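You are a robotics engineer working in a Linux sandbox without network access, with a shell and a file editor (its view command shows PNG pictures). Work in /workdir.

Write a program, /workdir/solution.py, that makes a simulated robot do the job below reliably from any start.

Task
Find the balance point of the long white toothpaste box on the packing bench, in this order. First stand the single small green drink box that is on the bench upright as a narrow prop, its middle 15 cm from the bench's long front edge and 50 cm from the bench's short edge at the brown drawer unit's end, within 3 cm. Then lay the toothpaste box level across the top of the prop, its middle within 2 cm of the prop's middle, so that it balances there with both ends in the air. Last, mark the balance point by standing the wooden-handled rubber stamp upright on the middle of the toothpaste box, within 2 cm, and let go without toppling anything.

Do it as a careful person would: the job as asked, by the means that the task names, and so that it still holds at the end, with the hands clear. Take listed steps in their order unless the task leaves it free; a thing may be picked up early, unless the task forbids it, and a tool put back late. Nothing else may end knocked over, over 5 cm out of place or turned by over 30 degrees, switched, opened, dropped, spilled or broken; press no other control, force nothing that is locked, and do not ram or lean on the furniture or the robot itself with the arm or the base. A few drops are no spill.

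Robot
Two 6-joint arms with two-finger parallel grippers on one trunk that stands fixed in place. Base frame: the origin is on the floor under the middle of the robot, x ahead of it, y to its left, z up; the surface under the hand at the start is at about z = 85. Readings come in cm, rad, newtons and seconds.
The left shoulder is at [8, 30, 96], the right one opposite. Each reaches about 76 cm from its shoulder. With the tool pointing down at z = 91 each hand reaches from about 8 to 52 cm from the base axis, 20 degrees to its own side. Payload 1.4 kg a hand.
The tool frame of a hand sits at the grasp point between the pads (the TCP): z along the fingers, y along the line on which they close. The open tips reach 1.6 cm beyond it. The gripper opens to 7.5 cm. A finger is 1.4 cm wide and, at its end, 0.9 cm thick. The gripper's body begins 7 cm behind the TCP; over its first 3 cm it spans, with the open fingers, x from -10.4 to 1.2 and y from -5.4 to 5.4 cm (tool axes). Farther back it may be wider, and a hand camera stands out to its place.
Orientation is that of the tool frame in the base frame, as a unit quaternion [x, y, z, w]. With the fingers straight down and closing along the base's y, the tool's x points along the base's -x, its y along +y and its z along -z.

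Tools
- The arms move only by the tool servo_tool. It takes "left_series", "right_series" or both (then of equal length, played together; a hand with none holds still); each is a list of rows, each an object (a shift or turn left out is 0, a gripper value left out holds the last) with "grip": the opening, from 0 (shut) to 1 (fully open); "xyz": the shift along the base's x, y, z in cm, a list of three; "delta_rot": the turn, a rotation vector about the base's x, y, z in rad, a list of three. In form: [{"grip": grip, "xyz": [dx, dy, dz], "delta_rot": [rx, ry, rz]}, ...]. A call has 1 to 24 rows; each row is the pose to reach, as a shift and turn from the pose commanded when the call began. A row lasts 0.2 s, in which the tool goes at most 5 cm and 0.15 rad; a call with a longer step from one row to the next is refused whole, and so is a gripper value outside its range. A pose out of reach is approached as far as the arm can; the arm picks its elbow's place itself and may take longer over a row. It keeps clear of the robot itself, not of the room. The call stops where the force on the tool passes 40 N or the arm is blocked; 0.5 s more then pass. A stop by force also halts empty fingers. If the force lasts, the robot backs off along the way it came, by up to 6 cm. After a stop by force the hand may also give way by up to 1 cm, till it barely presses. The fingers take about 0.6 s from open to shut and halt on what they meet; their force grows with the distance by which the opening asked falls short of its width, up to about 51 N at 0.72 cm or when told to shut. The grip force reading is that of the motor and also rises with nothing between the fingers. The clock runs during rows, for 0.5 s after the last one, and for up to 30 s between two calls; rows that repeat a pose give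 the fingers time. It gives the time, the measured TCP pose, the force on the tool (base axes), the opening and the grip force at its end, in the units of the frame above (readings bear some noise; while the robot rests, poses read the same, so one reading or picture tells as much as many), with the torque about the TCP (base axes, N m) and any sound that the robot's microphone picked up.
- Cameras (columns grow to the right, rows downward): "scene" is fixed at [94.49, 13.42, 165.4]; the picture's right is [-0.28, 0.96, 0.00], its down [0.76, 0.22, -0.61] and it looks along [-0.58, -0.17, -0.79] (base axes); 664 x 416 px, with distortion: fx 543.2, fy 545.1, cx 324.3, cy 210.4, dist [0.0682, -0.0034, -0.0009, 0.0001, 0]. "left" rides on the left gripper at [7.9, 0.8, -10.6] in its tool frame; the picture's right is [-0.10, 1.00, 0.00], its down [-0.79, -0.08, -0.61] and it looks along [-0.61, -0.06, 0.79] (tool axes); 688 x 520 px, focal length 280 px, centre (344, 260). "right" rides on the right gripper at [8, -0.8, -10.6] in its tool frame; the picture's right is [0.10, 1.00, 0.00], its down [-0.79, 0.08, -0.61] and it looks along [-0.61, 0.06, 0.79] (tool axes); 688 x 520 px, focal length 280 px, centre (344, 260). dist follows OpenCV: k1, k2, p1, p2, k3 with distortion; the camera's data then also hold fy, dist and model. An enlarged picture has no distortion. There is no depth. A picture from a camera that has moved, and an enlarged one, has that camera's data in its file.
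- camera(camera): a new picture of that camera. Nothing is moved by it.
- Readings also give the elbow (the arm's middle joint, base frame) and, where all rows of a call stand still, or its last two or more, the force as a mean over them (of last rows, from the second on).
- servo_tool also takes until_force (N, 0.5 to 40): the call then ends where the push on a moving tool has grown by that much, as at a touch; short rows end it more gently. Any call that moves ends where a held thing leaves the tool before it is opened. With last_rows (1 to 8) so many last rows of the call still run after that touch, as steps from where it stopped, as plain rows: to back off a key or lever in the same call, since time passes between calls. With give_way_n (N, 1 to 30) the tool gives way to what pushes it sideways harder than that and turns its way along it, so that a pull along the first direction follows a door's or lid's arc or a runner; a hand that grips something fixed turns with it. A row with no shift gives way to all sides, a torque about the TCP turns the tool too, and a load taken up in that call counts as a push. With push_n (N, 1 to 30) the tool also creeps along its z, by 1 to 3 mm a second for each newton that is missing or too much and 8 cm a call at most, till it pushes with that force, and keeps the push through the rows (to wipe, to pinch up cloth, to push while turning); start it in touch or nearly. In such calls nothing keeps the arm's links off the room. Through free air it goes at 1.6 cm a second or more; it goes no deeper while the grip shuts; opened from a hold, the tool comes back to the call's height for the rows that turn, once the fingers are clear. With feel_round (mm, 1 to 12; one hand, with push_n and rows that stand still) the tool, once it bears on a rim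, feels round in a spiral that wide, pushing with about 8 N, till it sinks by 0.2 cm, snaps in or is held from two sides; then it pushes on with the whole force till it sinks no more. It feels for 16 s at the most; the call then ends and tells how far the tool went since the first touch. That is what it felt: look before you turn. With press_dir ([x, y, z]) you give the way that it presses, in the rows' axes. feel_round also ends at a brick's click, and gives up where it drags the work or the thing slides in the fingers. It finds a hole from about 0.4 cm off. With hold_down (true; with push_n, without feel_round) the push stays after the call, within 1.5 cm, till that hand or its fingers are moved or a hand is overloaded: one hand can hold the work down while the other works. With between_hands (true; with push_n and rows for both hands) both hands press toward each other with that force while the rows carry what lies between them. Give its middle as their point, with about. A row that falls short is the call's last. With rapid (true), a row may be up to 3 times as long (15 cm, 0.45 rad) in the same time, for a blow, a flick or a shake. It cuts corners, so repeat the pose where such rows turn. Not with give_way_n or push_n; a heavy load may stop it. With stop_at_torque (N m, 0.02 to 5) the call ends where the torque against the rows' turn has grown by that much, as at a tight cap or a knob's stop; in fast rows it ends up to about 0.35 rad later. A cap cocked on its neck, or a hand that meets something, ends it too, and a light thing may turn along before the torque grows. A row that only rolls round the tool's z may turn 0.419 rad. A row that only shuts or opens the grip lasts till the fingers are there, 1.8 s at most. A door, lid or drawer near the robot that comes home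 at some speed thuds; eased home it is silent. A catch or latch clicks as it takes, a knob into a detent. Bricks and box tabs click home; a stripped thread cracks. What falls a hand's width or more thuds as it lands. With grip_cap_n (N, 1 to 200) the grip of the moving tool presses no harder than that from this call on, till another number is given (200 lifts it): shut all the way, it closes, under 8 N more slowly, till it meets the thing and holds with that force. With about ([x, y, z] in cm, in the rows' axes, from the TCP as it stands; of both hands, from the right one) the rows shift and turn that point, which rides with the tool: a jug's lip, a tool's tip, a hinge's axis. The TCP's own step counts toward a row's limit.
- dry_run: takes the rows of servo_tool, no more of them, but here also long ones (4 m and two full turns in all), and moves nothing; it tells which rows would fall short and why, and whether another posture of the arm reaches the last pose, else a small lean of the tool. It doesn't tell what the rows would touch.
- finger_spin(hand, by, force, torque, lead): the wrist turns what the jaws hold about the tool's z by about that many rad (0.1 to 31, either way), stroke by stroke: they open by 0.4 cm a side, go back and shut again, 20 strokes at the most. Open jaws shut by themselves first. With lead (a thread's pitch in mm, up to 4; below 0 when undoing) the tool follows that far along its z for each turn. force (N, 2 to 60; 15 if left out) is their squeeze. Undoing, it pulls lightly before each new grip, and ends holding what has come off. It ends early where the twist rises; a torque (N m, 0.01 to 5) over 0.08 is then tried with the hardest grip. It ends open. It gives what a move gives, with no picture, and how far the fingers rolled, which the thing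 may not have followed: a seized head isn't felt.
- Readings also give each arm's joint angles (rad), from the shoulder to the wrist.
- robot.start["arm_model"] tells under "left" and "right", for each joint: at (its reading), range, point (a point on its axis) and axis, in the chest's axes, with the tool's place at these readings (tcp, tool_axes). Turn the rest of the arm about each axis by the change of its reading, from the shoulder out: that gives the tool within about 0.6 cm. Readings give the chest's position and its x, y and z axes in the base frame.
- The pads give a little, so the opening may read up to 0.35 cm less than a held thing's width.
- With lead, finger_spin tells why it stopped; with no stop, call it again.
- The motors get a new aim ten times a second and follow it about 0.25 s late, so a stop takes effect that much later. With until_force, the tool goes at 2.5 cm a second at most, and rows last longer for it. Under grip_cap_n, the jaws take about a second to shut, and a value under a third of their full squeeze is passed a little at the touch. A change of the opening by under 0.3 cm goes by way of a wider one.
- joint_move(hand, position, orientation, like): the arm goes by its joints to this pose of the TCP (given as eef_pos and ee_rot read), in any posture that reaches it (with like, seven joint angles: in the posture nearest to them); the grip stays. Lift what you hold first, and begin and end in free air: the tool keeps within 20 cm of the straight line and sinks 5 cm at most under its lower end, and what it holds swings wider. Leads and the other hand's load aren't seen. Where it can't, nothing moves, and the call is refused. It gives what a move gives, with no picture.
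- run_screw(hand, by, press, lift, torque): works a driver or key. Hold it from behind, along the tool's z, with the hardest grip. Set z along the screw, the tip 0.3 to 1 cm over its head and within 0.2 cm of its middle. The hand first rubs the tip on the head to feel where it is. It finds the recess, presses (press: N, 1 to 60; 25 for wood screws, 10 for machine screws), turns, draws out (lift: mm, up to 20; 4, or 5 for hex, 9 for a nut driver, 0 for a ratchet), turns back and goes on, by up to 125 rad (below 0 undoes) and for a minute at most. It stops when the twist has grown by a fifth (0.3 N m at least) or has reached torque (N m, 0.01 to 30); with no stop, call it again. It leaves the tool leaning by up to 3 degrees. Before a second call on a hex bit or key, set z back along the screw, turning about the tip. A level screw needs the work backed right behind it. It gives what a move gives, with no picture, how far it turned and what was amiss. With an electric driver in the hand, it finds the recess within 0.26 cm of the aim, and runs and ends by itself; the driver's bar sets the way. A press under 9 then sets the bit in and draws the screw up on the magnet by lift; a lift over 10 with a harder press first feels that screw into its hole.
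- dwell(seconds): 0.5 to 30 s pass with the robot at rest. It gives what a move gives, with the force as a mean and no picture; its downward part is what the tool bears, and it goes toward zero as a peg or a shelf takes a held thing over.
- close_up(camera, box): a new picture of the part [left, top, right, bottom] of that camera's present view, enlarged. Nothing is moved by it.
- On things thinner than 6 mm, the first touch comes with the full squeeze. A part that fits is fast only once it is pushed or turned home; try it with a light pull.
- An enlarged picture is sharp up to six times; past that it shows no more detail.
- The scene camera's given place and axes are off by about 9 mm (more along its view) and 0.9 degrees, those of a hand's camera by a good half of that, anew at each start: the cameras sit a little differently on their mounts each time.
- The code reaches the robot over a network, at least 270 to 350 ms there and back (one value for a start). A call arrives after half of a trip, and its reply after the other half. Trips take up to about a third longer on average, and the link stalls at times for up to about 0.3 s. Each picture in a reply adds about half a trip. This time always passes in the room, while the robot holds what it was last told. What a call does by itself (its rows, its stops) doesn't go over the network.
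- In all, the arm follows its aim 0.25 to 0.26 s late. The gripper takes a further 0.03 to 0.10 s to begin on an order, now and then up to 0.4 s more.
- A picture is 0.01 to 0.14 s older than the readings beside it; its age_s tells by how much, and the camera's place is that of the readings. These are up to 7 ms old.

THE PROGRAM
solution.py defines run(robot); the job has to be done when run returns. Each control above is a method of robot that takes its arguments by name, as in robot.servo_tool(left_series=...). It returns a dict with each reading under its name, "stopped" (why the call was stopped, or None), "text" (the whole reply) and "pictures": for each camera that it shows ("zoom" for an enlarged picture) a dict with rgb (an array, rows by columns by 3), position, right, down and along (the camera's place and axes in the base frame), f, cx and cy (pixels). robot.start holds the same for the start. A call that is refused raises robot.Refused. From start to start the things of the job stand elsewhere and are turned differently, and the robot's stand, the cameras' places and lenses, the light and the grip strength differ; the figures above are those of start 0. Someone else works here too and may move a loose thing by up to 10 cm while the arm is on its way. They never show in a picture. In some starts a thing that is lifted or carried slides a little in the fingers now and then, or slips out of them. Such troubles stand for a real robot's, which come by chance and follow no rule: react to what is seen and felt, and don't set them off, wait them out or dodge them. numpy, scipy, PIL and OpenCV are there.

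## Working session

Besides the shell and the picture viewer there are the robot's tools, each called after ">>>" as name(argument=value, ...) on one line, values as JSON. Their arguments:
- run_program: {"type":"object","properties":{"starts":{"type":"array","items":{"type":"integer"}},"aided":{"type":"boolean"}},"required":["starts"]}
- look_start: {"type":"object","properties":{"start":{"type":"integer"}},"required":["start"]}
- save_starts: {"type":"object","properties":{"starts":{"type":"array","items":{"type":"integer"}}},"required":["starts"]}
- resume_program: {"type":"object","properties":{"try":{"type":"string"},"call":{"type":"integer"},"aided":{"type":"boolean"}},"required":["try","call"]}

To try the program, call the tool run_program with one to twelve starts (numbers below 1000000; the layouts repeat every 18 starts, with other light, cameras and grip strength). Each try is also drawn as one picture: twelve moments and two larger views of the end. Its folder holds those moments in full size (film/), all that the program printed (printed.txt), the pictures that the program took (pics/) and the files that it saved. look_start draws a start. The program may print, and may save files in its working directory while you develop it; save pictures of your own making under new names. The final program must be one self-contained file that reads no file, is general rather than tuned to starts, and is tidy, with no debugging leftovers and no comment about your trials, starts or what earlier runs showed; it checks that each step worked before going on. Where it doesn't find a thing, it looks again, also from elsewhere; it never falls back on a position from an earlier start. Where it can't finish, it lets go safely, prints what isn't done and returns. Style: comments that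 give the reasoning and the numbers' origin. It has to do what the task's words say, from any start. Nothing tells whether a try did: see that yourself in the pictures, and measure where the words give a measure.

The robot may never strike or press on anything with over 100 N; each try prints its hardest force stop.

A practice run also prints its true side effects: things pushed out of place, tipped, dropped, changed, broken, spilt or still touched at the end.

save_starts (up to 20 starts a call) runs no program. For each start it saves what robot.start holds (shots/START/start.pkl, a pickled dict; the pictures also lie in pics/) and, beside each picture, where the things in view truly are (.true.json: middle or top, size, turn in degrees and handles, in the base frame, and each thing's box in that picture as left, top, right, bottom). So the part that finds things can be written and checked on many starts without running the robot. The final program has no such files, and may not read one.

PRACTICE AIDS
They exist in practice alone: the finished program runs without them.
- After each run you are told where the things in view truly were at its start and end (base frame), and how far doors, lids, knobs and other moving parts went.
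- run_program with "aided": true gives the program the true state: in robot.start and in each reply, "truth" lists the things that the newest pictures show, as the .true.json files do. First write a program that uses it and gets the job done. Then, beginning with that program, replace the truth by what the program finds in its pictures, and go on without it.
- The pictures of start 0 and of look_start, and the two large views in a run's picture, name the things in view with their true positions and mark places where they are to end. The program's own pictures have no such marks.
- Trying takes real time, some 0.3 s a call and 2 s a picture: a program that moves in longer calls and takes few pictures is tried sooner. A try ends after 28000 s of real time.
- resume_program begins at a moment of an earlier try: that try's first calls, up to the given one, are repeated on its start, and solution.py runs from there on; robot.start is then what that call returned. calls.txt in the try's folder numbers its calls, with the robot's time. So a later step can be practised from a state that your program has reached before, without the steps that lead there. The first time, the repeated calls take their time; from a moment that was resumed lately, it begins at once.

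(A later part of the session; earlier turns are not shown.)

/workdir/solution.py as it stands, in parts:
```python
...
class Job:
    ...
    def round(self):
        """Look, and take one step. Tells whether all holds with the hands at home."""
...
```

```bash
cd /workdir; python - <<'E'
import cv2,glob,numpy as np
ims=[]
for d in sorted(glob.glob('runs/028_start*')):
    im=cv2.imread(sorted(glob.glob(d+'/film/*.png'))[-1]); im=cv2.resize(im,(480,300),interpolation=cv2.INTER_AREA)
    cv2.putText(im,d[-3:],(4,18),0,.6,(0,255,255),2); ims.append(im)
cv2.imwrite('view/ends028.png',np.vstack([np.hstack(ims[i:i+3]) for i in range(0,6,3)]))
# bench centre, drink, paste, stamp (true end places as reported)
R={309:(72.5,-21,50.3,3.8,50.3,3.8,50.4,3.6),310:(72.5,-26,50.1,-1.2,49.8,-1.2,49.8,-.9),311:(67.5,-21,45.4,3.8,45.5,3.8,45.6,3.6),312:(67.5,-21,44.8,4.4,44.9,4.5,44.8,4.6),313:(72.5,-26,50.2,-1.1,50.4,-1,50.3,-.9),314:(67.5,-16,45,9.8,45,10,45.1,10.3),315:(72.5,-16,50.1,9,50.2,9.2,50.3,9.3),316:(67.5,-16,45.4,8.9,45.2,8.4,45.5,8.6),317:(67.5,-21,45.3,4.2,45.4,3.7,45.5,3.7),318:(72.5,-26,50.5,-.6,50.3,-.3,50.7,-.4),319:(67.5,-16,45.3,9.5,45.3,9.5,45.2,9.7),323:(72.5,-26,50.2,-.9,49.8,-.8,49.6,-.8),320:(67.5,-16,45.3,8.7,45.2,8.8,45.1,8.7),321:(67.5,-26,44.9,-.7,44.6,-.3,44.7,-.3),322:(67.5,-16,45.2,9.4,45.2,9.3,45.2,9.3),324:(72.5,-26,50.2,-.7,50.1,-.8,50.1,-1),325:(67.5,-21,45.3,4.2,45.5,4.2,45.5,4.4),326:(72.5,-26,50,-1.2,50,-1.1,50,-1.2)}
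A=np.array(list(R.values())).reshape(-1,4,2); A[:,0]+=[-22.5,25]
print(len(A),'worst drink/paste/stamp',np.linalg.norm(np.diff(A,axis=1),axis=2).max(0).round(2))
E
grep -H Setback runs/02[78]_start*/printed.txt
cmp solution.py dev/clean_v10.py && cmp solution.py runs/028_start326/solution.py && echo "solution.py is the file that was tried"
grep -n -E "open\(|pickle|truth|imwrite|np\.(load|save)|import " solution.py
```

```text
18 worst drink/paste/stamp [0.8  0.54 0.41]
runs/027_start309/printed.txt:Setback: the toothpaste box is not where it was
runs/027_start310/printed.txt:Setback: the toothpaste box slid in the fingers
runs/027_start310/printed.txt:Setback: the toothpaste box slid in the fingers
runs/027_start313/printed.txt:Setback: the toothpaste box slipped out of the fingers
runs/027_start313/printed.txt:Setback: the toothpaste box slipped out of the fingers
runs/027_start314/printed.txt:Setback: the toothpaste box slid in the fingers
runs/027_start314/printed.txt:Setback: the toothpaste box slipped out of the fingers
runs/027_start315/printed.txt:Setback: the toothpaste box is not where it was
runs/028_start321/printed.txt:Setback: the toothpaste box slid in the fingers
runs/028_start326/printed.txt:Setback: the toothpaste box is not where it was
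solution.py is the file that was tried
10:import itertools
11:from collections import namedtuple
12:from contextlib import suppress
14:import cv2
15:import numpy as np
16:from scipy.spatial import ConvexHull
```

View /workdir/view/ends028.png

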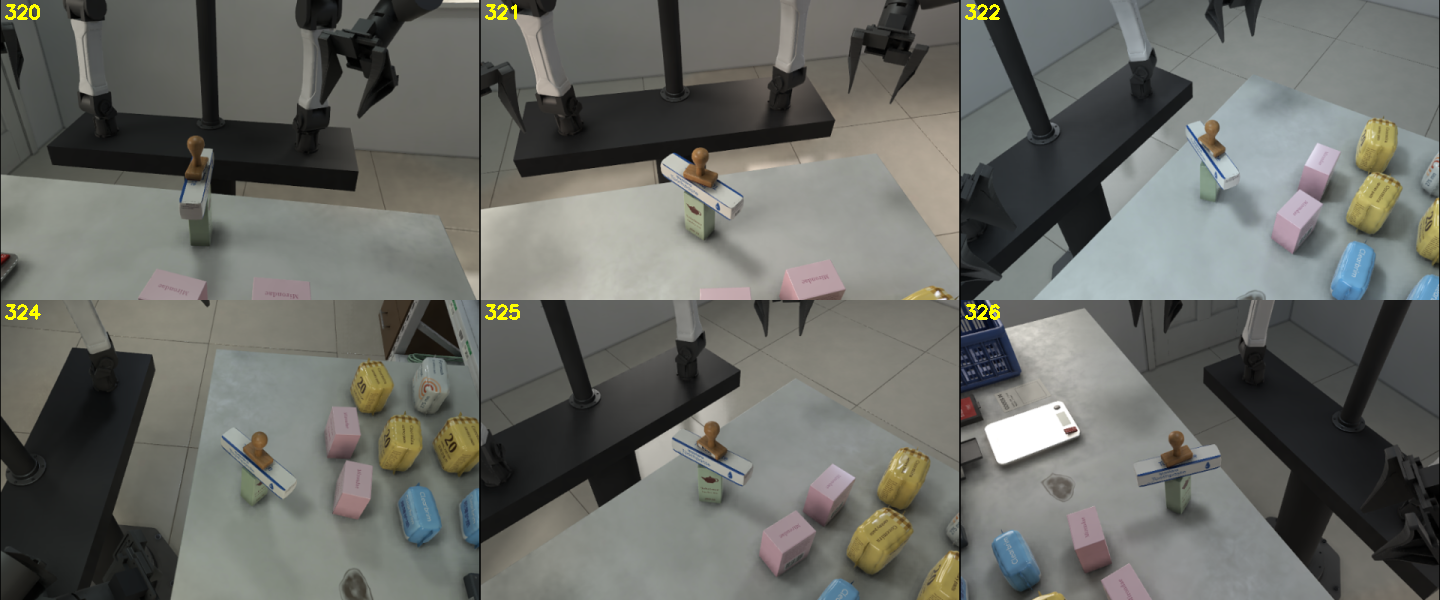

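View /workdir/runs/027_start314/film.png

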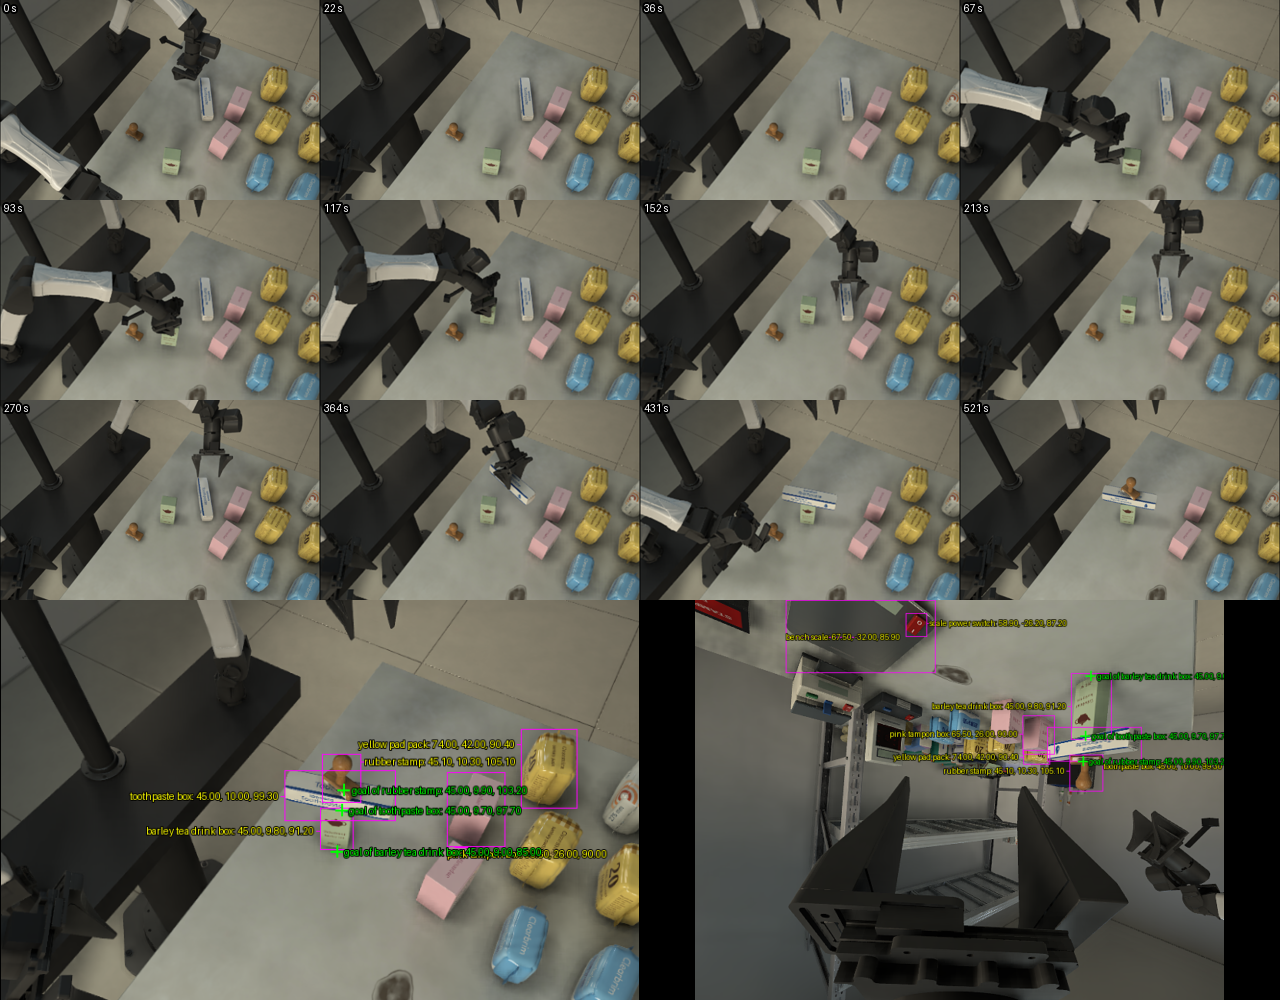

